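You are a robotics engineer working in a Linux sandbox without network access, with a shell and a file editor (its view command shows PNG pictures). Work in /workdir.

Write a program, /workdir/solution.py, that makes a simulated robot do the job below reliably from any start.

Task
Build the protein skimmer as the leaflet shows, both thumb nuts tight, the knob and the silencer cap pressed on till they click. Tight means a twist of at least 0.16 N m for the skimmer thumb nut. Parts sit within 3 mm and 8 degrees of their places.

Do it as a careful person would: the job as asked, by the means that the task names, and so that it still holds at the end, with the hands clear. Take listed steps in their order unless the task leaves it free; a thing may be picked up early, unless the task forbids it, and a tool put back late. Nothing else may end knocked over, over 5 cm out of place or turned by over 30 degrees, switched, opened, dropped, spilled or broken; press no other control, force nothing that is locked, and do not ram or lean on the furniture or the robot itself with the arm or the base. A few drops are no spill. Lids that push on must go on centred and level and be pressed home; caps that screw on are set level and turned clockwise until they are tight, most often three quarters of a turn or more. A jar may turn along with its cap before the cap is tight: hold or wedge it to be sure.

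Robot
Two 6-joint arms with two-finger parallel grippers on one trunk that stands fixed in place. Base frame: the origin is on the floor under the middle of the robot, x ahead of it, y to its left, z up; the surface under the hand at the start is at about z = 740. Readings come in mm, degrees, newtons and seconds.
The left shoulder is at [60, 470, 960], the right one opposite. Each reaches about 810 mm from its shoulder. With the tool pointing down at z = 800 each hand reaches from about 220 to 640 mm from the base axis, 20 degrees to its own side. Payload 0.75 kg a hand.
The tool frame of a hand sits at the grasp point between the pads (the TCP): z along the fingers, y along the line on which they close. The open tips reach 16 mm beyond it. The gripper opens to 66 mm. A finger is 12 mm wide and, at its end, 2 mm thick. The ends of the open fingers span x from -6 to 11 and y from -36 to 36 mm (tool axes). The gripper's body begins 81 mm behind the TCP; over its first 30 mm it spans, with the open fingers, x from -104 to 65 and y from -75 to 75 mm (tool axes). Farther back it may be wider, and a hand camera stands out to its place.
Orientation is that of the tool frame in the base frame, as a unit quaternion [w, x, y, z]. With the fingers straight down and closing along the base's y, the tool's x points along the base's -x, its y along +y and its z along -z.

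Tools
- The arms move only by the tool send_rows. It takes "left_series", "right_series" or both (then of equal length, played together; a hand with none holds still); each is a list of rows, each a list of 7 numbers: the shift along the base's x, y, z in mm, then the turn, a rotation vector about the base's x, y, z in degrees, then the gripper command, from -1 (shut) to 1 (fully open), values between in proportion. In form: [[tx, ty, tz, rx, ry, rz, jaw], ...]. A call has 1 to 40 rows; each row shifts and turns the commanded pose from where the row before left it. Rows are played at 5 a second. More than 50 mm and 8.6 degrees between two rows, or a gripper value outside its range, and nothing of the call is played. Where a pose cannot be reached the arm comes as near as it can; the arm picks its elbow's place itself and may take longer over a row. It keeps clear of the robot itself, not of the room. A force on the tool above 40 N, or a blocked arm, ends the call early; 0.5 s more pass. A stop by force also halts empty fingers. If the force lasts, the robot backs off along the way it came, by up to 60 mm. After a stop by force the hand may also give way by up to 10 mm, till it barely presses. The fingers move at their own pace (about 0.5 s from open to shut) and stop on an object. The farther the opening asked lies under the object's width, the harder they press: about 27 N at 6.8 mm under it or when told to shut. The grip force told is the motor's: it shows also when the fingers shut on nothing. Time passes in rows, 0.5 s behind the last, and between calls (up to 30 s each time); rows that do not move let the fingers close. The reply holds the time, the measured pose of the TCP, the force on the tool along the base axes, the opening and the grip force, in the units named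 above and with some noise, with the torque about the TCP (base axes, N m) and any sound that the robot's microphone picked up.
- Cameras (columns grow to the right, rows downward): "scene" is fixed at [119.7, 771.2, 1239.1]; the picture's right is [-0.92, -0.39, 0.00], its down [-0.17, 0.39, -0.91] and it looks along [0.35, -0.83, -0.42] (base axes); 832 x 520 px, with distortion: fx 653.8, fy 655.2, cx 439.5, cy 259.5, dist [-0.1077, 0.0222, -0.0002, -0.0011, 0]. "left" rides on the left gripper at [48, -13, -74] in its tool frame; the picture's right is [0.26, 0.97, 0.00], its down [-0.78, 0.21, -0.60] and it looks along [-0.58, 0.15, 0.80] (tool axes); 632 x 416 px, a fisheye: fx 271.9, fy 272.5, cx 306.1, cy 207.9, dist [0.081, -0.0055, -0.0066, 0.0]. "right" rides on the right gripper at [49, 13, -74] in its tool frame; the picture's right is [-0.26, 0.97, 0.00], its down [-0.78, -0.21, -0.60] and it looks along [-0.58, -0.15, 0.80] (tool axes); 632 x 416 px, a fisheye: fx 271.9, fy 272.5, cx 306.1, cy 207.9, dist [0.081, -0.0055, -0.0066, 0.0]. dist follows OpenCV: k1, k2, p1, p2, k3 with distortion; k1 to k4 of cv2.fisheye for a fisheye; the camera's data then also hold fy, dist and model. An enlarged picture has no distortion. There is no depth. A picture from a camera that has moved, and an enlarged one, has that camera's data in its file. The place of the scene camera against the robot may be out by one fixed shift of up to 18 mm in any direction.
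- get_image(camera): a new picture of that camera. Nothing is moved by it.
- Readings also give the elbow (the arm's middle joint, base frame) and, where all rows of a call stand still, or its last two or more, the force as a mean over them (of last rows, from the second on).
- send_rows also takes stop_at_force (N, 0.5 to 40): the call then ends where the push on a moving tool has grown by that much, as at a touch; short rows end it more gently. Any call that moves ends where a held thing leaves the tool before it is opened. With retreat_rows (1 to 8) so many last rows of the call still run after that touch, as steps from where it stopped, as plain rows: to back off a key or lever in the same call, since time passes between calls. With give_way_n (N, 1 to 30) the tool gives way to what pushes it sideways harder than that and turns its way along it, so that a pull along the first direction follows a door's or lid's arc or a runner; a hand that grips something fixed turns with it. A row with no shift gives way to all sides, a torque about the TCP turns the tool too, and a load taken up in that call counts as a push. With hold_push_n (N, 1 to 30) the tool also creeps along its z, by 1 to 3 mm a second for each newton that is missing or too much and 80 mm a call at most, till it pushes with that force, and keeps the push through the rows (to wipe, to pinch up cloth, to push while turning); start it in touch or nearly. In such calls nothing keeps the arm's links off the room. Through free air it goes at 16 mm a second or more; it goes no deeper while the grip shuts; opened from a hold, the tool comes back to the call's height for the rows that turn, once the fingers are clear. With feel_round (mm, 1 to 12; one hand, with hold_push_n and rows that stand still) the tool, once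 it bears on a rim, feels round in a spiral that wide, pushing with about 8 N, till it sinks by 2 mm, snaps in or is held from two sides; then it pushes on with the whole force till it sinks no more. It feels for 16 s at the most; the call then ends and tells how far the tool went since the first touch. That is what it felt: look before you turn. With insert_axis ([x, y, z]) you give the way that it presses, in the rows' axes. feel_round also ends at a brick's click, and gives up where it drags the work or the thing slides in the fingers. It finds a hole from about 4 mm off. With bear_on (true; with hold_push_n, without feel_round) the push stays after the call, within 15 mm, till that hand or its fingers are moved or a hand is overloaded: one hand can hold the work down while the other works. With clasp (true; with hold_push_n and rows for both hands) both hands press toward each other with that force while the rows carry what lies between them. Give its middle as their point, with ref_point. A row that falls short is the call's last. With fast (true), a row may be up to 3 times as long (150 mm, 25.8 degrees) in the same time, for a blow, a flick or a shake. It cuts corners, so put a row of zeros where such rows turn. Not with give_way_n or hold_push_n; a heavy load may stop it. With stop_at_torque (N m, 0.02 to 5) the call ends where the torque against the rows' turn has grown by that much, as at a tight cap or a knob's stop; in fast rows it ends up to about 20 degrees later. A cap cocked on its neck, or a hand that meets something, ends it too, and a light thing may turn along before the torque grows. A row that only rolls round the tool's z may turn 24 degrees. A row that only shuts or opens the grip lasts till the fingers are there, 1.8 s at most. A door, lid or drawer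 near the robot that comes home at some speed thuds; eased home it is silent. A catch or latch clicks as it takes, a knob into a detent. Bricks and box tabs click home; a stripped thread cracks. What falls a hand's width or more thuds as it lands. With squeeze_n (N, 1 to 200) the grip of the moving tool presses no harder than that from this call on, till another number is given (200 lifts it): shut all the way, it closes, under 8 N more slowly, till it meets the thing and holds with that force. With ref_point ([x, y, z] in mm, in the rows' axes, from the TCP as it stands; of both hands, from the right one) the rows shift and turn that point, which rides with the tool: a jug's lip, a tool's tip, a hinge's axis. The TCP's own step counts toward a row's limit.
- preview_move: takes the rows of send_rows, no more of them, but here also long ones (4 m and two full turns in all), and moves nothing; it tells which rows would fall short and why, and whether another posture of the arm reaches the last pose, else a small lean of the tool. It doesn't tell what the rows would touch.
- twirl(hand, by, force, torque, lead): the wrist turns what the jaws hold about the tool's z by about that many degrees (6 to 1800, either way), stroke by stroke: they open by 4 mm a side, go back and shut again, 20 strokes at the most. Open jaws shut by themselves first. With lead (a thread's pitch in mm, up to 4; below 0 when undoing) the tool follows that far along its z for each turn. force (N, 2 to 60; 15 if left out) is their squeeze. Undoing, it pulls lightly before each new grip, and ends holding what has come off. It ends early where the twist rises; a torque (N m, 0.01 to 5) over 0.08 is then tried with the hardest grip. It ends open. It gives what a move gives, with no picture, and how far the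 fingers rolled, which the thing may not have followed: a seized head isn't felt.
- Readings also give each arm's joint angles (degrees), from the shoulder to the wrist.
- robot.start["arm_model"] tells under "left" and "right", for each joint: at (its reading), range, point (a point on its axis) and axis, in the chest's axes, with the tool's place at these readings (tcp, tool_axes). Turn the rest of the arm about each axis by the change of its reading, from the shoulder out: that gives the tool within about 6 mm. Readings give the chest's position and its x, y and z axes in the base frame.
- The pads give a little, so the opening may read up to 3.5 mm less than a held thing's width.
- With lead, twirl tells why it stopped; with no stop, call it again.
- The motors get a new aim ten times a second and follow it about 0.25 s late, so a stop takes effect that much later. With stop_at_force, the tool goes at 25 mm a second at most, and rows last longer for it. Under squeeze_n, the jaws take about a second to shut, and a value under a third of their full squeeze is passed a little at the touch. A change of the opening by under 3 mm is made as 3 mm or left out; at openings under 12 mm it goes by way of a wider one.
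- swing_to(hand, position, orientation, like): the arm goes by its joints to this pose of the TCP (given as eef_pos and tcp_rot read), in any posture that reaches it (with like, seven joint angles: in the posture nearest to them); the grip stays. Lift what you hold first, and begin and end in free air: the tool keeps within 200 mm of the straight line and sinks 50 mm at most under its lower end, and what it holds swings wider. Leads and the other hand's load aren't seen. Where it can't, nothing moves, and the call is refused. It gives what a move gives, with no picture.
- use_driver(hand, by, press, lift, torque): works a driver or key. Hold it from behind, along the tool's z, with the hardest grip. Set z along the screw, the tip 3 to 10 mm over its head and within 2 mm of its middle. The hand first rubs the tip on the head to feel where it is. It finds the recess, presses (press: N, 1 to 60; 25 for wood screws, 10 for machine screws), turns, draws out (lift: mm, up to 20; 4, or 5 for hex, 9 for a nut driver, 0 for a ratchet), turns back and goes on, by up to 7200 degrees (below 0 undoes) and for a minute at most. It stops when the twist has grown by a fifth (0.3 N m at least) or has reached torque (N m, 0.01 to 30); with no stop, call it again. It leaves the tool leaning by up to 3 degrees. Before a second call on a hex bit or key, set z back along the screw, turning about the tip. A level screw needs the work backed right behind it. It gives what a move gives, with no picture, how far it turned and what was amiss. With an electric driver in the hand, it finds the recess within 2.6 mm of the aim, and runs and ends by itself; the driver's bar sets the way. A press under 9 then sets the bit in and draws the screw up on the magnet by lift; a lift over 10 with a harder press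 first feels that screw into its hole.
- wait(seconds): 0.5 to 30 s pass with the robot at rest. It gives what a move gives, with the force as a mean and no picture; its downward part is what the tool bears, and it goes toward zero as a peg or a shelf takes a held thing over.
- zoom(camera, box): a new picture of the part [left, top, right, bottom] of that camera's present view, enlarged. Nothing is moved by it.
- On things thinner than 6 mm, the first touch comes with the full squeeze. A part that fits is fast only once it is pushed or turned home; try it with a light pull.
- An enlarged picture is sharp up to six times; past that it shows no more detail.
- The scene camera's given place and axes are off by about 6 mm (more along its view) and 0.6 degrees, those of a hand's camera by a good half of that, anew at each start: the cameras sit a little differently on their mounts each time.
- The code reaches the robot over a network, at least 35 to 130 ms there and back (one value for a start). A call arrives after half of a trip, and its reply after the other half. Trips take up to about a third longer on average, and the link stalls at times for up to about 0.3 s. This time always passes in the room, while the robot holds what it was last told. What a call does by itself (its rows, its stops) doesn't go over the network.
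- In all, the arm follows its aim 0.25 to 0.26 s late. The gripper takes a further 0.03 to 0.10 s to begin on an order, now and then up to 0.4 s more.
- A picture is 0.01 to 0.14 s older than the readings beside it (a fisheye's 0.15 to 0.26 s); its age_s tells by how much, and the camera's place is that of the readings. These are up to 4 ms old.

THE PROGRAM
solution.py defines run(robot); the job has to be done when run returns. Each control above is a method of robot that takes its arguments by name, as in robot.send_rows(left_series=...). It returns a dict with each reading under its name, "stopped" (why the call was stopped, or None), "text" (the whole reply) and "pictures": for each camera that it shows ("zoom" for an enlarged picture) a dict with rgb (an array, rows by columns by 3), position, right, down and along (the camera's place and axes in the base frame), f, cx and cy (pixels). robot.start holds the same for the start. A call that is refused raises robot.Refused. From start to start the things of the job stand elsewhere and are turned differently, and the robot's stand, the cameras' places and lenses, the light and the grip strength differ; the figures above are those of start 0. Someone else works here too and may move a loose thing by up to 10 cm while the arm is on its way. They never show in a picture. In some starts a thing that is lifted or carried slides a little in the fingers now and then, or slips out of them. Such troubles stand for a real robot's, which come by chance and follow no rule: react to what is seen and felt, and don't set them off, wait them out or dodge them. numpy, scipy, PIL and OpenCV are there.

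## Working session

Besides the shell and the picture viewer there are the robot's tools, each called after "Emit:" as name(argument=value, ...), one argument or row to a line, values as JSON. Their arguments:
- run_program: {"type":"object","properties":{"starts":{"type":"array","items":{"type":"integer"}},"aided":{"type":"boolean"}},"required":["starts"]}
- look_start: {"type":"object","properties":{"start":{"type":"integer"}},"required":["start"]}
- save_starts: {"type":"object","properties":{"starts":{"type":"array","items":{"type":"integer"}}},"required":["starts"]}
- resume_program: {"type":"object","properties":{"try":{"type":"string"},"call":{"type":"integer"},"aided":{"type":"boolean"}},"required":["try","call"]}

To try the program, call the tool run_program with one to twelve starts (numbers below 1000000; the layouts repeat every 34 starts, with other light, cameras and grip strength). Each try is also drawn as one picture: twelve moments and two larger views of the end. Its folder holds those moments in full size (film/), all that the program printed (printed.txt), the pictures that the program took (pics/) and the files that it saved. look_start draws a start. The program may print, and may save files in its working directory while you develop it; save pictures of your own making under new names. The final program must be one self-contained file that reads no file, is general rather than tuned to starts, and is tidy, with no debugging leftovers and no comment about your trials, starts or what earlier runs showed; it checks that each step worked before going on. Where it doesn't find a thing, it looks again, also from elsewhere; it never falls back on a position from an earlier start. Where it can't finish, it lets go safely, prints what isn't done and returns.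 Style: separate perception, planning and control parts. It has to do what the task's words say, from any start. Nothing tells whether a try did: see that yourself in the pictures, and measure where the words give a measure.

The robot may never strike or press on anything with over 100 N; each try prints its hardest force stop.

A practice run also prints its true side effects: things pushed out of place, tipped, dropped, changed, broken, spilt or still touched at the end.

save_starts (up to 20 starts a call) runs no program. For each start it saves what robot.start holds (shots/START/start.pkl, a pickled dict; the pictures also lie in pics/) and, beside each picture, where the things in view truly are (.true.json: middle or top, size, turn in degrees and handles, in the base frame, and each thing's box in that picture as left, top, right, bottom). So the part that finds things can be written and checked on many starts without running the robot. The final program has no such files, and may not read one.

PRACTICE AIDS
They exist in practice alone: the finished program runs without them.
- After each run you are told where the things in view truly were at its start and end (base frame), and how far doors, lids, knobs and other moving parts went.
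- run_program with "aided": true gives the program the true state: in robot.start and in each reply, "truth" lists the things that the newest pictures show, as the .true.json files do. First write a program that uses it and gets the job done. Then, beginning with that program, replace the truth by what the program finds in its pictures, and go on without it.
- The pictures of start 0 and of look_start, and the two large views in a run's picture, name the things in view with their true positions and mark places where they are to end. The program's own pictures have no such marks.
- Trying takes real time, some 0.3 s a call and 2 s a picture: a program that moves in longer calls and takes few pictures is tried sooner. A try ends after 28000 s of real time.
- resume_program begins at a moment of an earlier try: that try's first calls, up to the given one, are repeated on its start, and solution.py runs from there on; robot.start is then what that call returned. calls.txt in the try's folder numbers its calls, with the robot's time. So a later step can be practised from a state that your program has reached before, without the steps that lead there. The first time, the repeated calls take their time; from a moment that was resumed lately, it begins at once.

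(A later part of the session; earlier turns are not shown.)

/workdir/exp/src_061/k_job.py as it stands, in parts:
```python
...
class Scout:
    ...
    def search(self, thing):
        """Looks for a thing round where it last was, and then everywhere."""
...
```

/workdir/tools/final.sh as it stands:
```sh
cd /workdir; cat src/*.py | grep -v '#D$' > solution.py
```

View /tmp/m.png

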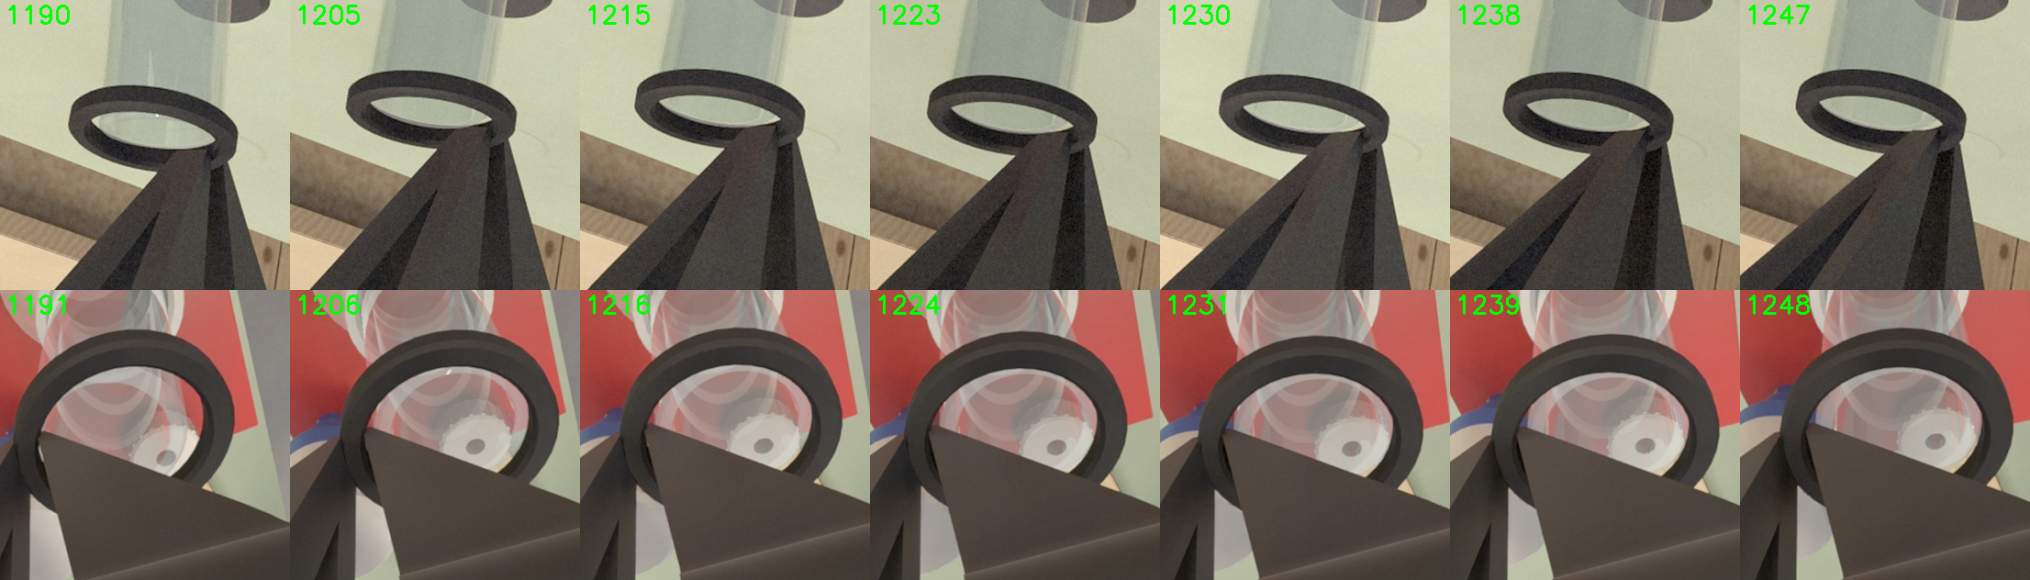

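```bash
cd /workdir && cat exp/full.py; grep -n "class Replay" -A32 tools/lib.py; cat tools/mk.sh; ls runs/060_start163 | head -40; for f in runs/0[3456]*_start*/dbg.txt; do grep -a -q "FITTED small seal" $f && echo "$(dirname $f | cut -d/ -f2) $(grep -a -B1 ' tube \[' $f | grep -a -v '^--' | sed -e 's/.*measured \[ *[-0-9.]* *[-0-9.]* *\([-0-9.]*\) *\] tilt \([0-9.]*\).*/h\1 t\2/' -e 's/.*level /l/' | tr '\n' ' ')"; done | cut -c1-200 | tail -62
```

```text
def main(r):
    import builtins
    def say(*a,**k):
        builtins.print(*a,**k)
        if 'file' not in k and str(a[0]).startswith(('Giving','Not done','The skimmer is')): log('GAVE UP' if str(a[0])[0]!='T' else 'ALL DONE',*a)
    globals()['print']=say
    real_run(r)
14:class Replay:
15-    Refused=RuntimeError
16-    def __init__(s,run): s.L=load(run); s.start=s.L[0]['rep']; s.k=0
17-    def __getattr__(s,name):
18-        def f(**kw):
19-            s.k+=1; e=s.L[s.k]; assert e['call']==name,(s.k,name,e['call']); return dict(e['rep'],pictures={c:rgb(p) for c,p in e['rep']['pictures'].items()})
20-        return f
21-def views(run,name,lo=0,hi=1e9):
22-    L={e['n']:e for e in load(run)}; V=[]
23-    for v in pickle.load(open(f'/workdir/runs/{run}/fits.pkl','rb')):
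24-        if v['name']==name and lo<=v['n']<=hi:
25-            v['pic']=Picture(rgb(L[v['n']]['rep']['pictures']['zoom']),v['table']); v['others']=[(SHAPES[s] if isinstance(s,str) else [Block(m,c) for m,c in s],T,True) for s,T in v['others']]; V.append(v)
26-    return V
cd /workdir; cat src/*.py exp/common.py "$@" > solution.py
calls.txt
ck_1012.pkl
ck_1070.pkl
ck_1103.pkl
ck_1165.pkl
ck_1198.pkl
ck_1254.pkl
ck_1288.pkl
ck_1341.pkl
ck_219.pkl
ck_366.pkl
ck_400.pkl
ck_435.pkl
ck_494.pkl
ck_538.pkl
ck_686.pkl
ck_813.pkl
ck_895.pkl
ck_91.pkl
ck_979.pkl
dbg.txt
film
film.png
fits
fits.pkl
log.pkl
pics
printed.txt
solution.py
034_start8 583 640|    fit right neck tube q0.62 n450 [-0.1  0.4  0.6 -0.5 -0.4  0.3] 583 640| FITTED neck tube [-0.11  0.45  0.11] tilt 0.4 True 
035_start12 332 432|    fit left body tube q0.58 n450 [ 0.  0.  0.  0. -0. -0.] 332 432| FITTED body tube [-0.7  -0.93 -0.02] tilt 0.4 True 1092 1600|    fit right neck tube q0.58 n450 [ 0.3 -0.4 -0.6
035_start34 351 447|    fit left body tube q0.63 n450 [ 0.1 -0.2 -0.1 -0.2 -0.1  0. ] 351 447| FITTED body tube [-0.47 -0.02  0.6 ] tilt 0.4 True 1094 1525|    fit right neck tube q0.62 n450 [ 0.2 -0.
035_start35 316 400|    fit left body tube q0.69 n450 [ 0.1  0.4 -0.5 -0.2 -0.1  0. ] 316 400| FITTED body tube [-0.2  -0.33 -0.04] tilt 0.2 True 993 1430|    fit right neck tube q0.57 n450 [ 0.2 -0.1
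035_start36 292 372|    fit left body tube q0.62 n450 [-0.  -0.3 -0.1 -0.2 -0.1  0. ] 292 372| FITTED body tube [ 0.54 -0.01  0.18] tilt 0.1 True 993 1420|    fit right neck tube q0.56 n450 [ 0.3  0.1
035_start38 427 587|    fit left body tube q0.61 n450 [-0.1  0.1 -0.5 -0.   0.1  0. ] 427 587| FITTED body tube [ 0.42 -0.13  0.36] tilt 0.2 True 1216 1807|    fit right neck tube q0.57 n450 [ 0.1 -0.
035_start48 347 455|    fit left body tube q0.58 n450 [-0.1 -0.2 -0.2 -0.1  0.1  0. ] 347 455| FITTED body tube [-0.06  0.77  0.27] tilt 0.0 True 1055 1489|    fit right neck tube q0.67 n450 [ 0.1  0.
035_start51 358 449|    fit left body tube q0.64 n450 [ 0.  -0.1 -0.3 -0.2 -0.1  0. ] 358 449| FITTED body tube [-0.53 -0.21  0.33] tilt 0.1 True 1103 1504|    fit right neck tube q0.63 n450 [ 0.2 -0.
035_start53 376 441|    fit left body tube q0.63 n450 [ 0.1  0.2 -0.4 -0.2  0.1 -0. ] 376 441| FITTED body tube [-0.14 -0.05  0.28] tilt 0.1 True 1091 1524|    fit right neck tube q0.63 n450 [ 0.1 -0.
036_start34 232 310|    fit left body tube q0.60 n450 [ 0.1 -0.6 -0.7 -0.5 -0.3 -0. ] 232 310| FITTED body tube [-0.28  0.16  0.54] tilt 0.0 True 305 396|    fit right neck tube q0.64 n450 [ 0.2 -0.7 
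036_start35 280 365|    fit left body tube q0.63 n450 [-0.5 -0.  -0.1  0.   0.3  0.1] 280 365| FITTED body tube [-0.01  0.25  0.16] tilt 0.2 True 353 450|    fit right neck tube q0.62 n450 [-0.2  0.6 
036_start42 271 364|    fit right body tube q0.73 n450 [ 0.  -0.  -0.2  0.3 -0.1  0.1] 271 364| FITTED body tube [-0.66  0.25  0.03] tilt 0.1 True 364 486|    fit right neck tube q0.63 n450 [ 0.1 -0.1
036_start45 228 329|    fit left body tube q0.61 n450 [-0.2  0.7 -0.4 -0.1 -0.1 -0. ] 228 329| FITTED body tube [-0.54  0.35 -0.16] tilt 0.3 True 340 477|    fit right neck tube q0.64 n450 [-0.1 -0.2 
036_start49 237 310|    fit left body tube q0.69 n450 [ 0.3 -0.3 -0.7 -0.3  0.1  0.1] 237 310| FITTED body tube [ 0.39 -0.73  0.28] tilt 0.0 True 302 386|    fit left neck tube q0.62 n450 [ 0.1 -0.1 -
036_start53 252 319|    fit left body tube q0.65 n450 [ 0.1  0.5 -0.5 -0.1  0.1 -0. ] 252 319| FITTED body tube [-0.64 -0.21  0.09] tilt 0.1 True 326 412|    fit right neck tube q0.64 n450 [-0.1 -0.  
037_start38 330 428|    fit left body tube q0.67 n450 [ 0.   0.3 -0.4 -0.2 -0.1  0. ] 330 428| FITTED body tube [ 0.55 -0.27  0.11] tilt 0.2 True 1035 1526|    fit right neck tube q0.58 n450 [ 0.  -0.
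037_start48 320 437|    fit left body tube q0.56 n450 [-0.   0.  -0.4 -0.1  0.1 -0. ] 320 437| FITTED body tube [0.54 0.19 0.24] tilt 0.0 True 1038 1521|    fit right neck tube q0.62 n450 [ 0.2 -0.  -
037_start69 354 441|    fit left body tube q0.53 n450 [-0.4 -0.3 -0.1  0.7 -0.3  0.3] 354 441| FITTED body tube [-0.31  0.76  0.52] tilt 0.6 True 1032 1471|    fit right neck tube q0.63 n450 [-0.1  0.
037_start70 369 466|    fit left body tube q0.56 n450 [-0.2  0.6 -0.4  0.1 -0.1 -0. ] 369 466| FITTED body tube [-0.58 -0.54 -0.13] tilt 0.4 True 1075 1538|    fit right neck tube q0.60 n450 [-0.   0.
037_start73 384 498|    fit left body tube q0.64 n450 [-0.1  0.5 -0.3  0.1 -0.1 -0.1] 384 498| FITTED body tube [-0.43 -0.27 -0.05] tilt 0.2 True 1089 1550|    fit right neck tube q0.64 n450 [ 0.1 -0.
037_start76 340 433|    fit right body tube q0.64 n450 [-0.1 -0.3 -0.4  0.1  0.  -0. ] 340 433| FITTED body tube [ 0.66 -0.47  0.2 ] tilt 0.0 True 1110 1598|    fit right neck tube q0.64 n450 [ 0.2 -0
037_start77 329 450|    fit left body tube q0.48 n450 [-0.3  0.7 -0.2  0.1  0.1  0. ] 329 450| FITTED body tube [-1.23 -0.3  -0.06] tilt 0.3 True 989 1478|    fit right neck tube q0.58 n450 [-0.4  0.4
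037_start78 330 419|    fit left body tube q0.57 n450 [-0.8  0.9 -0.8 -0.1  0.  -0.1] 330 419| FITTED body tube [-0.62 -0.89 -0.12] tilt 0.3 True 1040 1547|    fit right neck tube q0.61 n450 [-0.2  0.
037_start79 317 426|    fit left body tube q0.69 n450 [-0.   0.3 -0.5 -0.3 -0.2  0. ] 317 426| FITTED body tube [0.81 0.1  0.19] tilt 0.2 True 1000 1508|    fit right neck tube q0.63 n450 [-0.5  0.8 -
037_start85 399 502|    fit left body tube q0.52 n450 [-0.3  0.4 -0.2 -0.1  0.   0.1] 399 502| FITTED body tube [-1.15 -0.14 -0.12] tilt 0.3 True 1126 1585|    fit right neck tube q0.63 n450 [ 0.2 -0.
037_start86 394 532|    fit left body tube q0.58 n450 [-0.   0.5 -0.4  0.  -0.1 -0.1] 394 532| FITTED body tube [-1.27 -0.27 -0.1 ] tilt 0.3 True 1114 1724|    fit right neck tube q0.67 n450 [ 0.2  0.
037_start87 322 408|    fit left body tube q0.71 n450 [ 0.1  0.2 -0.4 -0.3 -0.2  0. ] 322 408| FITTED body tube [-0.11  0.08  0.02] tilt 0.2 True 1006 1437|    fit right neck tube q0.66 n450 [ 0.   0.
038_start104 324 432|    fit left body tube q0.73 n450 [ 0.1  0.1 -0.2 -0.2 -0.2  0. ] 324 432| FITTED body tube [-0.13 -0.    0.02] tilt 0.0 True 1022 1559|    fit right neck tube q0.60 n450 [-0.   0
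038_start105 272 363|    fit left body tube q0.57 n450 [-0.   0.1 -0.  -0.1 -0.2 -0. ] 272 363| FITTED body tube [0.16 0.16 0.02] tilt 0.2 True 994 1474|    fit right neck tube q0.57 n450 [ 0.1 -0.2 -
038_start106 351 424|    fit left body tube q0.55 n450 [-0.5  0.3 -0.5 -0.1  0.1  0. ] 351 424| FITTED body tube [ 0.57  1.06 -0.08] tilt 0.4 True 1072 1501|    fit right neck tube q0.63 n450 [ 0.1 -0
038_start108 320 380|    fit left body tube q0.64 n450 [ 0.4 -0.4  0.4  0.5  0.3 -0. ] 320 380| FITTED body tube [0.57 0.11 0.03] tilt 0.2 True 1024 1418|    fit right neck tube q0.67 n450 [ 0.1 -0.2 
038_start109 345 439|    fit left body tube q0.59 n450 [-0.1  0.  -0.3 -0.1  0.1 -0. ] 345 439| FITTED body tube [-0.57  0.2   0.34] tilt 0.1 True 1070 1558|    fit right neck tube q0.59 n450 [ 0.2  0
038_start113 329 440|    fit left body tube q0.63 n450 [ 0.1  0.1 -0.4 -0.2 -0.2  0. ] 329 440| FITTED body tube [0.58 0.14 0.15] tilt 0.1 True 1015 1513|    fit right neck tube q0.63 n450 [ 0.   0.2 
038_start114 335 415|    fit left body tube q0.57 n450 [-0.3  0.3 -0.5 -0.2 -0.1  0. ] 335 415| FITTED body tube [0.12 0.6  0.21] tilt 0.1 True 1090 1525|    fit right neck tube q0.61 n450 [ 0.2  0.1 
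038_start115 322 412|    fit left body tube q0.64 n450 [-0.1  0.4 -0.3 -0.  -0.1  0. ] 322 412| FITTED body tube [-0.32 -0.41  0.05] tilt 0.0 True 1074 1568|    fit right neck tube q0.61 n450 [ 0.1 -0
038_start116 330 443|    fit left body tube q0.58 n450 [-0.2  0.6 -0.3 -0.1  0.1  0. ] 330 443| FITTED body tube [-0.59 -0.11 -0.13] tilt 0.2 True 1045 1539|    fit right neck tube q0.62 n450 [ 0.1 -0
038_start117 305 408|    fit left body tube q0.58 n450 [ 0.  -0.4 -0.1 -0.2 -0.   0. ] 305 408| FITTED body tube [-0.83  0.39  0.26] tilt 0.0 True 1062 1534|    fit left neck tube q0.60 n450 [-0.  -0.
038_start118 339 419|    fit right body tube q0.58 n450 [-0.3  0.1 -0.4  0.2  0.2  0.1] 339 419| FITTED body tube [ 0.47 -0.42  0.59] tilt 0.2 True 1054 1482|    fit right neck tube q0.58 n450 [ 0.3 -
048_start120 331 404|    fit left body tube q0.57 n450 [-0.4 -0.2 -0.3 -0.3  0.3 -0. ] 331 404| FITTED body tube [-0.46 -0.79  0.7 ] tilt 0.2 True 1020 1434|    fit right neck tube q0.67 n450 [ 0.1  0
048_start126 385 484|    fit left body tube q0.68 n450 [ 0.2  0.2 -0.4 -0.1  0.   0. ] 385 484| FITTED body tube [0.74 0.21 0.02] tilt 0.1 True 1088 1537|    fit right neck tube q0.54 n450 [-0.6  0.1 
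048_start127 290 362|    fit left body tube q0.55 n450 [-0.3  0.5 -0.6 -0.1  0.4 -0.1] 290 362| FITTED body tube [0.74 0.94 0.41] tilt 0.2 True 1013 1491|    fit right neck tube q0.62 n450 [ 0.2 -0.3 
048_start128 353 422|    fit left body tube q0.65 n450 [ 0.2  0.3 -0.5 -0.1  0.1  0. ] 353 422| FITTED body tube [-0.06 -0.63  0.07] tilt 0.2 True 1105 1550|    fit right neck tube q0.58 n450 [ 0.  -0
048_start130 309 398|    fit left body tube q0.69 n450 [-0.1  0.4 -0.4 -0.3 -0.2  0. ] 309 398| FITTED body tube [-0.2   0.49  0.19] tilt 0.4 True 1034 1480|    fit right neck tube q0.62 n450 [-0.2  0
048_start131 323 406|    fit left body tube q0.55 n450 [-0.1  0.3 -0.4 -0.1 -0.1  0. ] 323 406| FITTED body tube [0.14 0.38 0.1 ] tilt 0.1 True 1056 1499|    fit right neck tube q0.58 n450 [-0.  -0.2 
050_start148 350 444|    fit left body tube q0.61 n450 [-0.2  0.6 -0.6 -0.1 -0.1  0.1] 350 444| FITTED body tube [-0.25 -0.2   0.15] tilt 0.1 True 1041 1474|    fit right neck tube q0.56 n450 [ 0.  -0
050_start149 357 467|    fit right body tube q0.65 n450 [-0.4 -0.1 -0.2  0.1  0.1 -0.1] 357 467| FITTED body tube [ 0.8  -0.02  0.05] tilt 0.1 True 1080 1577|    fit right neck tube q0.62 n450 [-0.1  
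050_start150 326 420|    fit left body tube q0.63 n450 [-0.1  0.3 -0.4 -0.   0.1  0. ] 326 420| FITTED body tube [-0.22  0.56  0.02] tilt 0.2 True 1034 1465|    fit right neck tube q0.61 n450 [-0.  -0
050_start151 333 444|    fit left body tube q0.64 n450 [-0.6  1.3 -0.9 -0.2 -0.1 -0. ] 333 444| FITTED body tube [ 0.16 -0.39 -0.24] tilt 0.8 True 1048 1515|    fit left neck tube q0.58 n450 [-0.  -0.
050_start152 320 404|    fit left body tube q0.65 n450 [ 0.3  0.4 -0.5 -0.2  0.1 -0. ] 320 404| FITTED body tube [ 0.16  0.11 -0.21] tilt 0.0 True 1034 1480|    fit right neck tube q0.63 n450 [ 0.1  0
050_start153 326 433|    fit left body tube q0.66 n450 [-0.2 -0.3 -0.2 -0.2  0.   0. ] 326 433| FITTED body tube [-0.82 -0.2   0.3 ] tilt 0.2 True 1023 1489|    fit right neck tube q0.59 n450 [-0.1 -0
050_start154 331 405|    fit left body tube q0.61 n450 [-0.1 -0.1 -0.   0.5 -0.2  0.2] 331 405| FITTED body tube [-0.07 -0.42  0.27] tilt 0.2 True 1020 1432|    fit right neck tube q0.60 n450 [-0.1 -0
050_start155 318 403|    fit left body tube q0.52 n450 [-0.4  0.2 -0.5 -0.1  0.4 -0.1] 318 403| FITTED body tube [ 0.92 -0.51  0.29] tilt 0.1 True 1029 1508|    fit right neck tube q0.63 n450 [ 0.2 -0
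051_start156 296 392|    fit left body tube q0.62 n450 [-0.1  0.4 -0.3 -0.1 -0.   0. ] 296 392| FITTED body tube [-0.64 -0.05 -0.14] tilt 0.4 True 1039 1508|    fit right neck tube q0.61 n450 [-0.   0
051_start157 332 438|    fit left body tube q0.59 n450 [-0.4  0.3 -0.4 -0.  -0.  -0. ] 332 438| FITTED body tube [-1.08 -0.5  -0.18] tilt 0.3 True 1036 1521|    fit right neck tube q0.60 n450 [ 0.2 -0
051_start158 348 459|    fit left body tube q0.61 n450 [ 0.   0.2 -0.2  0.1  0.   0. ] 348 459| FITTED body tube [0.8  0.02 0.05] tilt 0.1 True 1076 1536|    fit right neck tube q0.58 n450 [-0.3  0.6 
051_start159 346 456|    fit left body tube q0.56 n450 [ 0.1  0.3 -0.5 -0.2 -0.1  0. ] 346 456| FITTED body tube [ 0.24 -0.03  0.19] tilt 0.2 True 1071 1522|    fit right neck tube q0.67 n450 [ 0.   0
051_start166 315 418|    fit left body tube q0.66 n450 [-0.3  0.5 -0.6 -0.3 -0.2  0.1] 315 418| FITTED body tube [ 0.5  -0.09  0.15] tilt 0.3 True 1013 1490|    fit right neck tube q0.63 n450 [ 0.3 -0
051_start167 337 428|    fit left body tube q0.62 n450 [-0.1  0.1 -0.5 -0.1  0.1 -0. ] 337 428| FITTED body tube [0.56 0.12 0.39] tilt 0.1 True 1063 1502|    fit right neck tube q0.63 n450 [ 0.4  0.2 
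051_start170 342 464|    fit left body tube q0.56 n450 [-0.3  0.9 -0.2  0.2 -0.   0. ] 342 464| FITTED body tube [-0.72 -0.37 -0.32] tilt 0.4 True 1041 1546|    fit right neck tube q0.63 n450 [ 0.4 -0
051_start176 327 420|    fit left body tube q0.70 n450 [-0.   0.3 -0.4 -0.2 -0.3  0.1] 327 420| FITTED body tube [-0.96 -0.34  0.04] tilt 0.3 True 1026 1501|    fit right neck tube q0.62 n450 [ 0.  -0
060_start163 494 686|    fit left body tube q0.66 n450 [-0.  -0.1 -0.5 -0.2  0.2 -0. ] 494 686| FITTED body tube [-0.39 -0.07  0.2 ] tilt 0.0 True 1198 1729|    fit right neck tube q0.64 n450 [ 0.1  0
060_start197 422 557|    fit left body tube q0.60 n450 [ 0.2  0.1 -0.8 -0.2  0.1  0. ] 422 557| FITTED body tube [-0.75 -0.14  0.26] tilt 0.1 True 1175 1668|    fit right neck tube q0.56 n450 [-0.  -0
```

```bash
cd /workdir && python3 - <<'E'
import glob,re
out=[]
for f in sorted(glob.glob('runs/0[3456]*_start*/dbg.txt')):
    L=open(f,errors='ignore').read().split('\n'); s=[]
    for a,b in zip(L,L[1:]):
        if '|   tube [' in b and 'measured' in a:
            v=re.search(r'\[(.*?)\]',a).group(1).split(); s.append('%.1f/%s'%(float(v[2])-49.6,b.split('level')[1].strip()[:3]))
        if 'straighten small' in b: s.append('S')
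    if s: out.append(f.split('/')[1].replace('_start','.')+' '+' '.join(s))
print(' | '.join(out))
E
cat exp/common.py | head -90
```

```text
034.1 S S | 034.10 S S S S | 034.11 S S S S S S S S S S S S | 034.17 S S S S S S | 034.18 S S | 034.19 S S S S S S | 034.2 S S S S | 035.34 S S S S S S S S S S S | 035.35 S S S S S S S S S S S | 035.53 S S S S S S S S S S S | 036.45 S | 037.38 -1.2/0.3 | 037.48 -1.0/1.7 -0.7/0.7 | 037.69 -0.2/1.3 -0.3/1.2 -0.5/0.4 | 037.70 -1.7/0.3 | 037.73 -1.2/0.7 -1.6/0.5 | 037.76 -0.7/0.1 | 037.77 S -1.0/1.9 -0.9/1.7 -0.7/1.5 -0.7/1.4 -1.0/1.3 -1.1/1.1 | 037.78 S S S S -0.1/1.5 -0.9/1.5 | 037.79 S | 037.85 S -0.5/0.6 | 037.86 S -1.6/0.4 | 037.87 -0.9/0.4 | 038.104 -1.8/0.2 | 038.105 -1.2/0.4 | 038.106 -0.6/0.8 -0.8/0.9 -0.6/0.4 | 038.108 -0.7/1.9 -0.9/1.7 -0.8/1.7 -1.0/1.5 -0.9/0.9 -1.0/1.6 -0.9/1.7 -1.0/1.3 -1.0/1.7 -1.0/1.7 -0.9/1.8 -0.7/2.0 -0.7/2.0 -0.8/2.1 | 038.109 -1.7/0.5 | 038.113 -0.9/1.0 -0.4/0.2 | 038.114 -1.5/0.4 | 038.115 -1.4/0.2 | 038.116 -0.9/1.0 -1.7/0.6 | 038.117 -0.8/0.4 | 038.118 -1.6/0.5 | 048.120 -1.7/0.6 | 048.126 -0.8/0.1 | 048.127 -0.8/0.6 | 048.128 -1.4/0.5 | 048.129 -0.2/1.8 1.2/3.9 -0.5/1.7 -0.8/0.4 | 048.130 -1.2/0.2 | 048.131 -1.0/0.6 | 050.148 -1.6/0.9 -1.2/0.6 | 050.149 -1.1/0.7 -0.8/3.1 -1.0/1.0 -1.2/0.8 | 050.150 -0.8/0.4 | 050.151 -0.7/0.9 -0.9/0.9 -0.9/0.9 -0.9/0.9 -1.0/0.9 | 050.152 -1.1/0.3 | 050.153 -1.6/0.6 | 050.154 -1.5/0.8 -1.3/0.5 | 050.155 -1.2/0.5 | 051.156 -1.5/0.3 | 051.157 -1.0/1.4 -0.9/0.9 -0.9/1.0 -1.1/1.0 0.1/3.5 -0.4/1.3 -1.1/1.7 -0.1/3.7 -1.7/1.7 -1.7/0.9 | 051.158 -0.8/0.8 -0.5/0.3 | 051.159 -0.8/1.3 -0.4/1.1 0.2/0.3 | 051.166 -0.6/0.7 -0.6/0.6 | 051.167 -1.2/0.6 | 051.170 -1.7/0.1 | 051.176 -1.0/0.1 | 060.163 -1.4/0.6 | 060.197 -0.8/0.7 -0.1/1.9 -0.9/0.4

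from types import SimpleNamespace
import pickle, time, os, traceback
np.set_printoptions(precision=2, suppress=True, linewidth=200)
U6=spreads(1,1,1,1)
DBG=dict(n=0,t=0,f=None,keep=True)
def log(*a):
    if DBG['f'] is None: DBG['f']=open('dbg.txt','w')
    print('%d %.0f|'%(DBG['n'],DBG['t']),*a,file=DBG['f'],flush=True)
class Rec:
    def __init__(s, robot):
        s.r=robot; s.start=robot.start; s.Refused=robot.Refused; s.log=[]; s.n=0; s.tag=None
        s.log.append(dict(n=0,call='start',kw={},rep=dict(robot.start),tag=None))
    def __getattr__(s,name):
        if name.startswith('__'): raise AttributeError(name)
        f=getattr(s.r,name)
        def g(**kw):
            s.n+=1
            r=f(**kw); DBG['n']=s.n; DBG['t']=r.get('time',DBG['t']); rep=dict(r)
            rep['pictures']={c:{k:(v if k!='rgb' else cv2.imencode('.jpg',v,[1,95,7,0x111111])[1]) for k,v in p.items()} for c,p in r.get('pictures',{}).items()}
            odd=[l for l in r['text'].split('\n') if not l.startswith(('time','left_','right_','chest','truth','Picture','picture','stops so far')) and 'joints allow' not in l]
            if odd and name!='zoom': log('   TEXT',name,' / '.join(odd)[:500])
            s.log.append(dict(n=s.n,call=name,kw=kw,rep=rep,tag=s.tag)); return r
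        return g
    def save(s): pickle.dump(s.log,open('log.pkl','wb')); pickle.dump(FITS,open('fits.pkl','wb'))
def draw(pic,solids,T,others=(),im=None,text=None,up=1):
    if im is None: im=cv2.resize(np.ascontiguousarray(pic.rgb[...,::-1]),None,fx=up,fy=up,interpolation=cv2.INTER_CUBIC)
    o=Outline(pic,solids,T,list(others),1.0,700)
    for p,c in zip(pic.project(apply(T,o.points)),o.contour):
        cv2.circle(im,tuple(int(v) for v in np.round(((p+.5)*up-.5)*16)),14,(255,0,255) if c else (0,255,255),-1,16,4)
    if text: cv2.putText(im,text,(5,22),0,.7,(0,255,0),2)
    return im
FITS=[]
def watch():
    os.makedirs('fits',exist_ok=True); plain=World.fit
    def fit(w,camera,picture,solids,frame):
        f=plain(w,camera,picture,solids,frame); name=([t.name for t in w.things.values() if t.frame is frame]+['fingers'])[0]
        d=both_parts(camera.frame.T[:3,:3])@twist_between(f.guess,f.T)/U6
        log('   fit',camera.name,name,'q%.2f n%d'%(f.quality,f.count),d.round(1))
        K={id(v):k for k,v in SHAPES.items()}
        FITS.append(dict(n=DBG['n'],cam=camera.name,name=name,T=f.T,G=f.guess,cov=f.covariance,C=camera.frame.T,q=f.quality,table=picture.table,others=[(K.get(id(s)) or [(b.material,b.corners) for b in s],T) for s,T,_ in f.others if s is not ARM_LINK]))
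        picture.im=draw(picture,solids,f.T,[o[:2] for o in f.others],getattr(picture,'im',None)); picture.k=getattr(picture,'k',0)+1
        cv2.putText(picture.im,'%d %s %.2f'%(DBG['n'],name,f.quality),(5,24*picture.k),0,.8,(0,255,0),2)
        cv2.imwrite('fits/%04d.jpg'%DBG['n'],picture.im); return f
    World.fit=fit; follow=Arm.follow
    def fol(a,path,**k):
        before=[a.angles,*path][-2]; follow(a,path,**k); a.robot.log[-1].update(side=a.side,want=path[-1]-a.joints.offsets,d=path[-1]-before,aim=a.last_aim,got=a.joints.read,rows=len(path))
    Arm.follow=fol
real_run=run
def run(robot):
    rec=Rec(robot); watch()
    try: main(rec)
    except BaseException: log(traceback.format_exc()); raise SystemExit(1)
    finally: rec.save()
NAMES={'skimmer base':'base','skimmer pump':'pump','air silencer':'silencer','silencer foam':'foam','skimmer thumb nut':'first nut','skimmer thumb nut2':'second nut'}
def truth(r):
    d={}
    for t in r['truth']:
        n=t['name']
        while n in d: n+='2'
        d[n]=t
    return d
def cheat(w,start):
    tr={NAMES.get(n,n):t for n,t in truth(start).items()}; T={}
    for n,t in tr.items(): T[n]=pose([*t['centre'][:2],t['foot_top_z'][0]],rot_z(t['yaw']*DEG))
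    T['cone plate']=T['cone plate']@pose([0,-13,0]); T['seal board']=T['large seal']@pose([40,0,-17]); T['pipe stand']=T['outlet pipe']@pose([25,0,-8])
    if abs(T['base'][0,3]-405)<3: T['knob']=pose([521,-364,740]); T['silencer cap']=pose([387,-469.5,740])
    w.table=table_top(lattice((215 if 'knob' in T else 253,800),(-560,560)))
    for n in T:
        t=w.things[n]; t.located=True; w.estimate.put(t.frame,None,T[n],spreads(1 if n=='base' else 2,.1,.02,0 if t.round else 1))
def checkpoint(w,name):
    F=w.estimate.frames; r=w.arms[0].robot
    pickle.dump(dict(start=r.start,P=w.estimate.P,frames=[(None if f.parent is None else F.index(f.parent),f.local) for f in F],table=w.table[0].corners[::2,:2],loc={n:(t.located,t.secured,F.index(t.frame)) for n,t in w.things.items()},
      arms=[(a.joints.read,a.joints.offsets,a.opening,a.extra_sag,a.last_aim,a.command) for a in w.arms],tables=[c.table for c in w.eyes.values()],n=r.n),open('ck_%d.pkl'%r.n,'wb')); log('CHECKPOINT',name)
def restore(r,run,n):
    d=pickle.load(open(f'/workdir/runs/{run}/ck_{n}.pkl','rb')); old(d); now=r.start; r.start=d['start']; w=World(r); F=w.estimate.frames; w.estimate.P=d['P']; w.table=table_top(d['table']) if 'table' in d else table_top(lattice((d['edge'],760),(-680,680))); r.n=DBG['n']=d['n']
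    for f,(p,l) in zip(F,d['frames']): f.parent=None if p is None else F[p]; f.local=l
    for n,t in w.things.items(): t.located,t.secured,k=d['loc'][n]; t.frame=F[k]
    for a,v in zip(w.arms,d['arms']):
        a.joints.read,a.joints.offsets,a.opening,a.extra_sag,a.last_aim,a.command=v
        if now: a.take(now)
    for c,t in zip(w.eyes.values(),d['tables']): c.table=t
    return w
def old(d):
    if 'edge' in d:
        del d['frames'][6]; d['frames']=[(p if p is None or p<6 else p-1,l) for p,l in d['frames']]; k=np.r_[0:36,42:len(d['P'])]; d['P']=d['P'][np.ix_(k,k)]; del d['tables'][0]
        d['loc']={n:(v,False,8+i) for i,(n,v) in enumerate(d['loc'].items())}
```

```bash
cd /workdir; cat > exp/probe_w.py <<'E'
import numpy as np, cv2
from scipy.spatial.transform import Rotation as Ro
def run(robot):
    s=robot.start; q=s['right_tcp_rot']; R=Ro.from_quat([*q[1:],q[0]]).as_matrix(); out=-R[:,1]; tx=R[:,0]; up=np.array([0,0,1.])
    print('pos',s['right_eef_pos'],'out',out.round(2),'z',R[:,2].round(2),'w',s['right_grip_width'],s['right_force'])
    ims=[]
    def shot(name):
        r=robot.wait(seconds=0.5)
        print(name,r['right_eef_pos'],r['right_force'],r['right_grip_width'])
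        for cam,box in (('left',[230,110,390,270]),('right',[200,150,420,370])):
            im=robot.zoom(camera=cam,box=box)['pictures']['zoom']['rgb'][...,::-1]; im=cv2.resize(np.ascontiguousarray(im),(380,380)); cv2.putText(im,name,(5,25),0,.8,(0,255,0),2); ims.append(im)
    def mv(d,w,n=4,rv=(0,0,0),**k):
        r=robot.send_rows(right_series=[[*(np.array(d)/n).tolist(),*(np.array(rv)/n).tolist(),2*w/66-1]]*n,**k)
        if r['stopped']: print(r['stopped'])
    shot('start')
    MODE=1
    if MODE==1:
        mv(out*6,16,2); shot('open+out6')
        mv(out*5,16); shot('out11')
        mv(up*10,16); shot('up10')
        mv(up*8,16); shot('up18')
    cv2.imwrite('probe.png',np.vstack([np.hstack(ims[0::2]),np.hstack(ims[1::2])]))
E
cp exp/probe_w.py solution.py
```

```text
(no output)
```

Emit:
resume_program(
  try="061_start188",
  call=1248,
)

```text
start 188: the program ran to its end; ended at 1727 s after 19 calls; force stops 0; side effects: none; picture: runs/062_start188/film.png
truly, at the start (base frame, mm): skimmer base middle [492.0, 43.0, 812.0], turned -89.0 degrees; large seal middle [325.0, 259.0, 759.0], turned -80.0 degrees; skimmer pump middle [323.0, 95.0, 768.0], turned 48.0 degrees; bubble plate middle [428.0, 207.0, 746.0], turned 159.0 degrees; body tube middle [355.0, 455.0, 795.0], turned 165.0 degrees; cone plate middle [570.0, 284.0, 765.0], turned -80.0 degrees; outlet pipe middle [603.0, -158.0, 823.0], turned -88.0 degrees; air pipe middle [606.0, -208.0, 820.0], turned -88.0 degrees; air silencer middle [565.0, -359.0, 758.0], turned -67.0 degrees; silencer foam middle [376.0, -221.0, 756.0], turned 113.0 degrees; neck tube middle [493.0, -268.0, 772.0], turned -72.0 degrees; small seal middle [339.0, 180.0, 759.0], turned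 -80.0 degrees; collection cup middle [448.0, -170.0, 770.0], turned -126.0 degrees; cup lid middle [313.0, -319.0, 753.0], turned -179.0 degrees; skimmer thumb nut middle [341.0, -80.0, 748.0], turned -81.0 degrees; skimmer thumb nut middle [296.0, -226.0, 748.0], turned -99.0 degrees
truly, at the end (base frame, mm): skimmer base middle [325.0, 5.0, 812.0], turned -90.0 degrees; large seal middle [315.0, 6.0, 754.0], turned -101.0 degrees; skimmer pump middle [314.0, 5.0, 780.0], turned 30.0 degrees; bubble plate middle [315.0, 5.0, 798.0], turned 136.0 degrees; body tube middle [315.0, 6.0, 812.0], turned 89.0 degrees; cone plate middle [328.0, 5.0, 892.0], turned -90.0 degrees; outlet pipe middle [360.0, -41.0, 827.0], turned -61.0 degrees; air pipe middle [361.0, 50.0, 825.0], turned -59.0 degrees; air silencer middle [361.0, 50.0, 903.0], turned 16.0 degrees; silencer foam middle [361.0, 50.0, 917.0], turned 80.0 degrees; neck tube middle [316.0, 5.0, 935.0], turned -35.0 degrees; small seal middle [318.0, 5.0, 969.0], turned -43.0 degrees; collection cup middle [448.0, -170.0, 770.0], turned -126.0 degrees; cup lid middle [313.0, -319.0, 753.0], turned -179.0 degrees; skimmer thumb nut middle [315.0, 71.0, 884.0], turned -84.0 degrees; skimmer thumb nut middle [314.0, -61.0, 884.0], turned -150.0 degrees
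pos [330.9, 5.1, 984.1] out [ 0.98 -0.12  0.13] z [ 0.15  0.16 -0.98] w 4.0 [-0.6, -2.9, 5.9]
start [331.1, 4.9, 984.0] [-3.1, -5.9, 4.9] 4.0
open+out6 [336.2, 3.9, 984.4] [-4.8, -8.3, 4.0] 15.8
out11 [339.0, 4.4, 984.3] [-5.6, -8.5, 3.6] 15.8
up10 [336.9, 3.0, 984.5] [-4.9, -8.7, -1.9] 16.1
up18 [337.5, 3.8, 992.7] [-8.3, -12.8, -4.3] 16.1
```

View /workdir/runs/062_start188/probe.png

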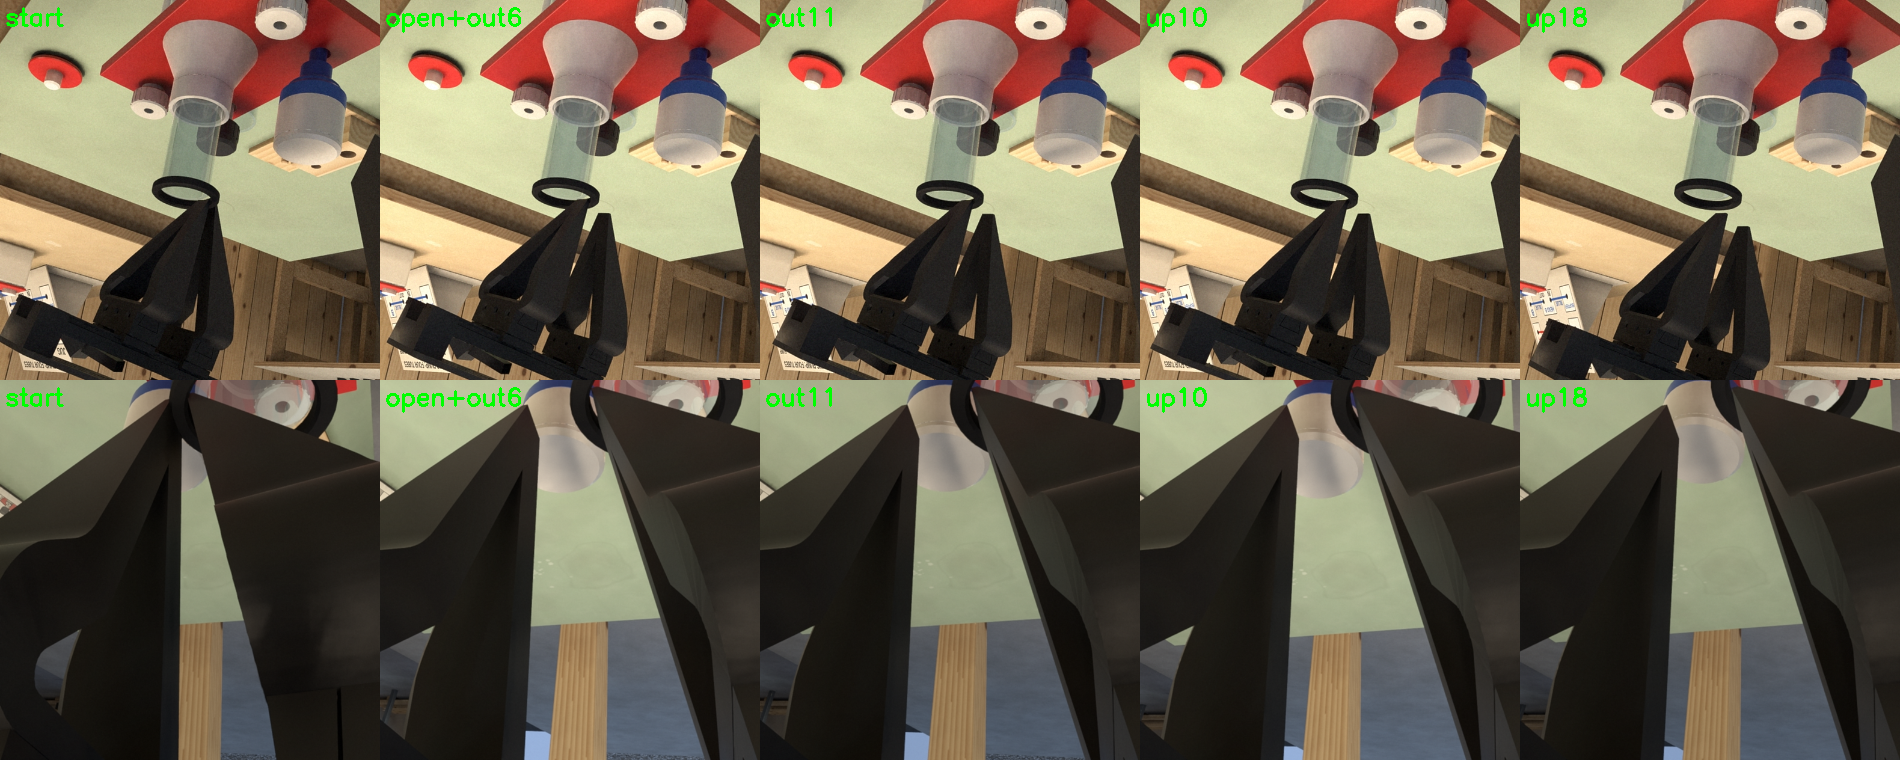

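```bash
cd /workdir && python3 - <<'E'
s=open('exp/probe_w.py').read()
a=s.index("    MODE=1"); b=s.index("    cv2.imwrite")
s=s[:a]+'''    mv(out*0,16,1); shot('open')
    mv(up*17,16,3); shot('up17')
    mv(-up*17,16,3); shot('down')
    mv(out*11,16); shot('out11')
    mv(up*18,16); shot('up18')
'''+s[b:]
open('solution.py','w').write(s.replace("[200,150,420,370]","[200,60,420,280]"))
E
```

```text
(no output)
```

Emit:
resume_program(
  try="061_start188",
  call=1248,
)

```text
start 188: the program ran to its end; ended at 1730 s after 23 calls; force stops 0; side effects: none; picture: runs/063_start188/film.png
truly, at the start (base frame, mm): skimmer base middle [492.0, 43.0, 812.0], turned -89.0 degrees; large seal middle [325.0, 259.0, 759.0], turned -80.0 degrees; skimmer pump middle [323.0, 95.0, 768.0], turned 48.0 degrees; bubble plate middle [428.0, 207.0, 746.0], turned 159.0 degrees; body tube middle [355.0, 455.0, 795.0], turned 165.0 degrees; cone plate middle [570.0, 284.0, 765.0], turned -80.0 degrees; outlet pipe middle [603.0, -158.0, 823.0], turned -88.0 degrees; air pipe middle [606.0, -208.0, 820.0], turned -88.0 degrees; air silencer middle [565.0, -359.0, 758.0], turned -67.0 degrees; silencer foam middle [376.0, -221.0, 756.0], turned 113.0 degrees; neck tube middle [493.0, -268.0, 772.0], turned -72.0 degrees; small seal middle [339.0, 180.0, 759.0], turned -80.0 degrees; collection cup middle [448.0, -170.0, 770.0], turned -126.0 degrees; cup lid middle [313.0, -319.0, 753.0], turned -179.0 degrees; skimmer thumb nut middle [341.0, -80.0, 748.0], turned -81.0 degrees; skimmer thumb nut middle [296.0, -226.0, 748.0], turned -99.0 degrees
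truly, at the end (base frame, mm): skimmer base middle [325.0, 5.0, 812.0], turned -90.0 degrees; large seal middle [315.0, 6.0, 754.0], turned -101.0 degrees; skimmer pump middle [314.0, 5.0, 780.0], turned 30.0 degrees; bubble plate middle [315.0, 5.0, 798.0], turned 136.0 degrees; body tube middle [315.0, 6.0, 812.0], turned 89.0 degrees; cone plate middle [328.0, 5.0, 892.0], turned -90.0 degrees; outlet pipe middle [360.0, -41.0, 827.0], turned -61.0 degrees; air pipe middle [361.0, 50.0, 825.0], turned -59.0 degrees; air silencer middle [361.0, 50.0, 903.0], turned 16.0 degrees; neck tube middle [315.0, 5.0, 935.0], turned -34.0 degrees; small seal middle [317.0, 5.0, 969.0], turned -43.0 degrees; collection cup middle [448.0, -170.0, 770.0], turned -126.0 degrees; cup lid middle [313.0, -319.0, 753.0], turned -179.0 degrees; skimmer thumb nut middle [315.0, 71.0, 884.0], turned -84.0 degrees; skimmer thumb nut middle [314.0, -61.0, 884.0], turned -150.0 degrees; level knob middle [360.0, -41.0, 899.0], turned 134.0 degrees
pos [330.7, 5.1, 984.2] out [ 0.98 -0.12  0.13] z [ 0.15  0.16 -0.98] w 4.0 [-0.4, -2.6, 5.4]
start [330.9, 4.9, 984.1] [-3.2, -6.3, 5.5] 4.0
open [334.3, 5.0, 985.5] [3.6, 3.3, 3.0] 15.8
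up17 [330.8, 1.4, 988.8] [-6.7, -12.5, -2.4] 16.1
down [331.6, 3.1, 977.3] [1.8, 1.8, 4.3] 16.1
out11 [336.8, 3.1, 974.4] [-7.5, -12.3, -3.6] 16.1
up18 [336.9, 3.4, 990.9] [-7.2, -10.7, -3.5] 16.1
```

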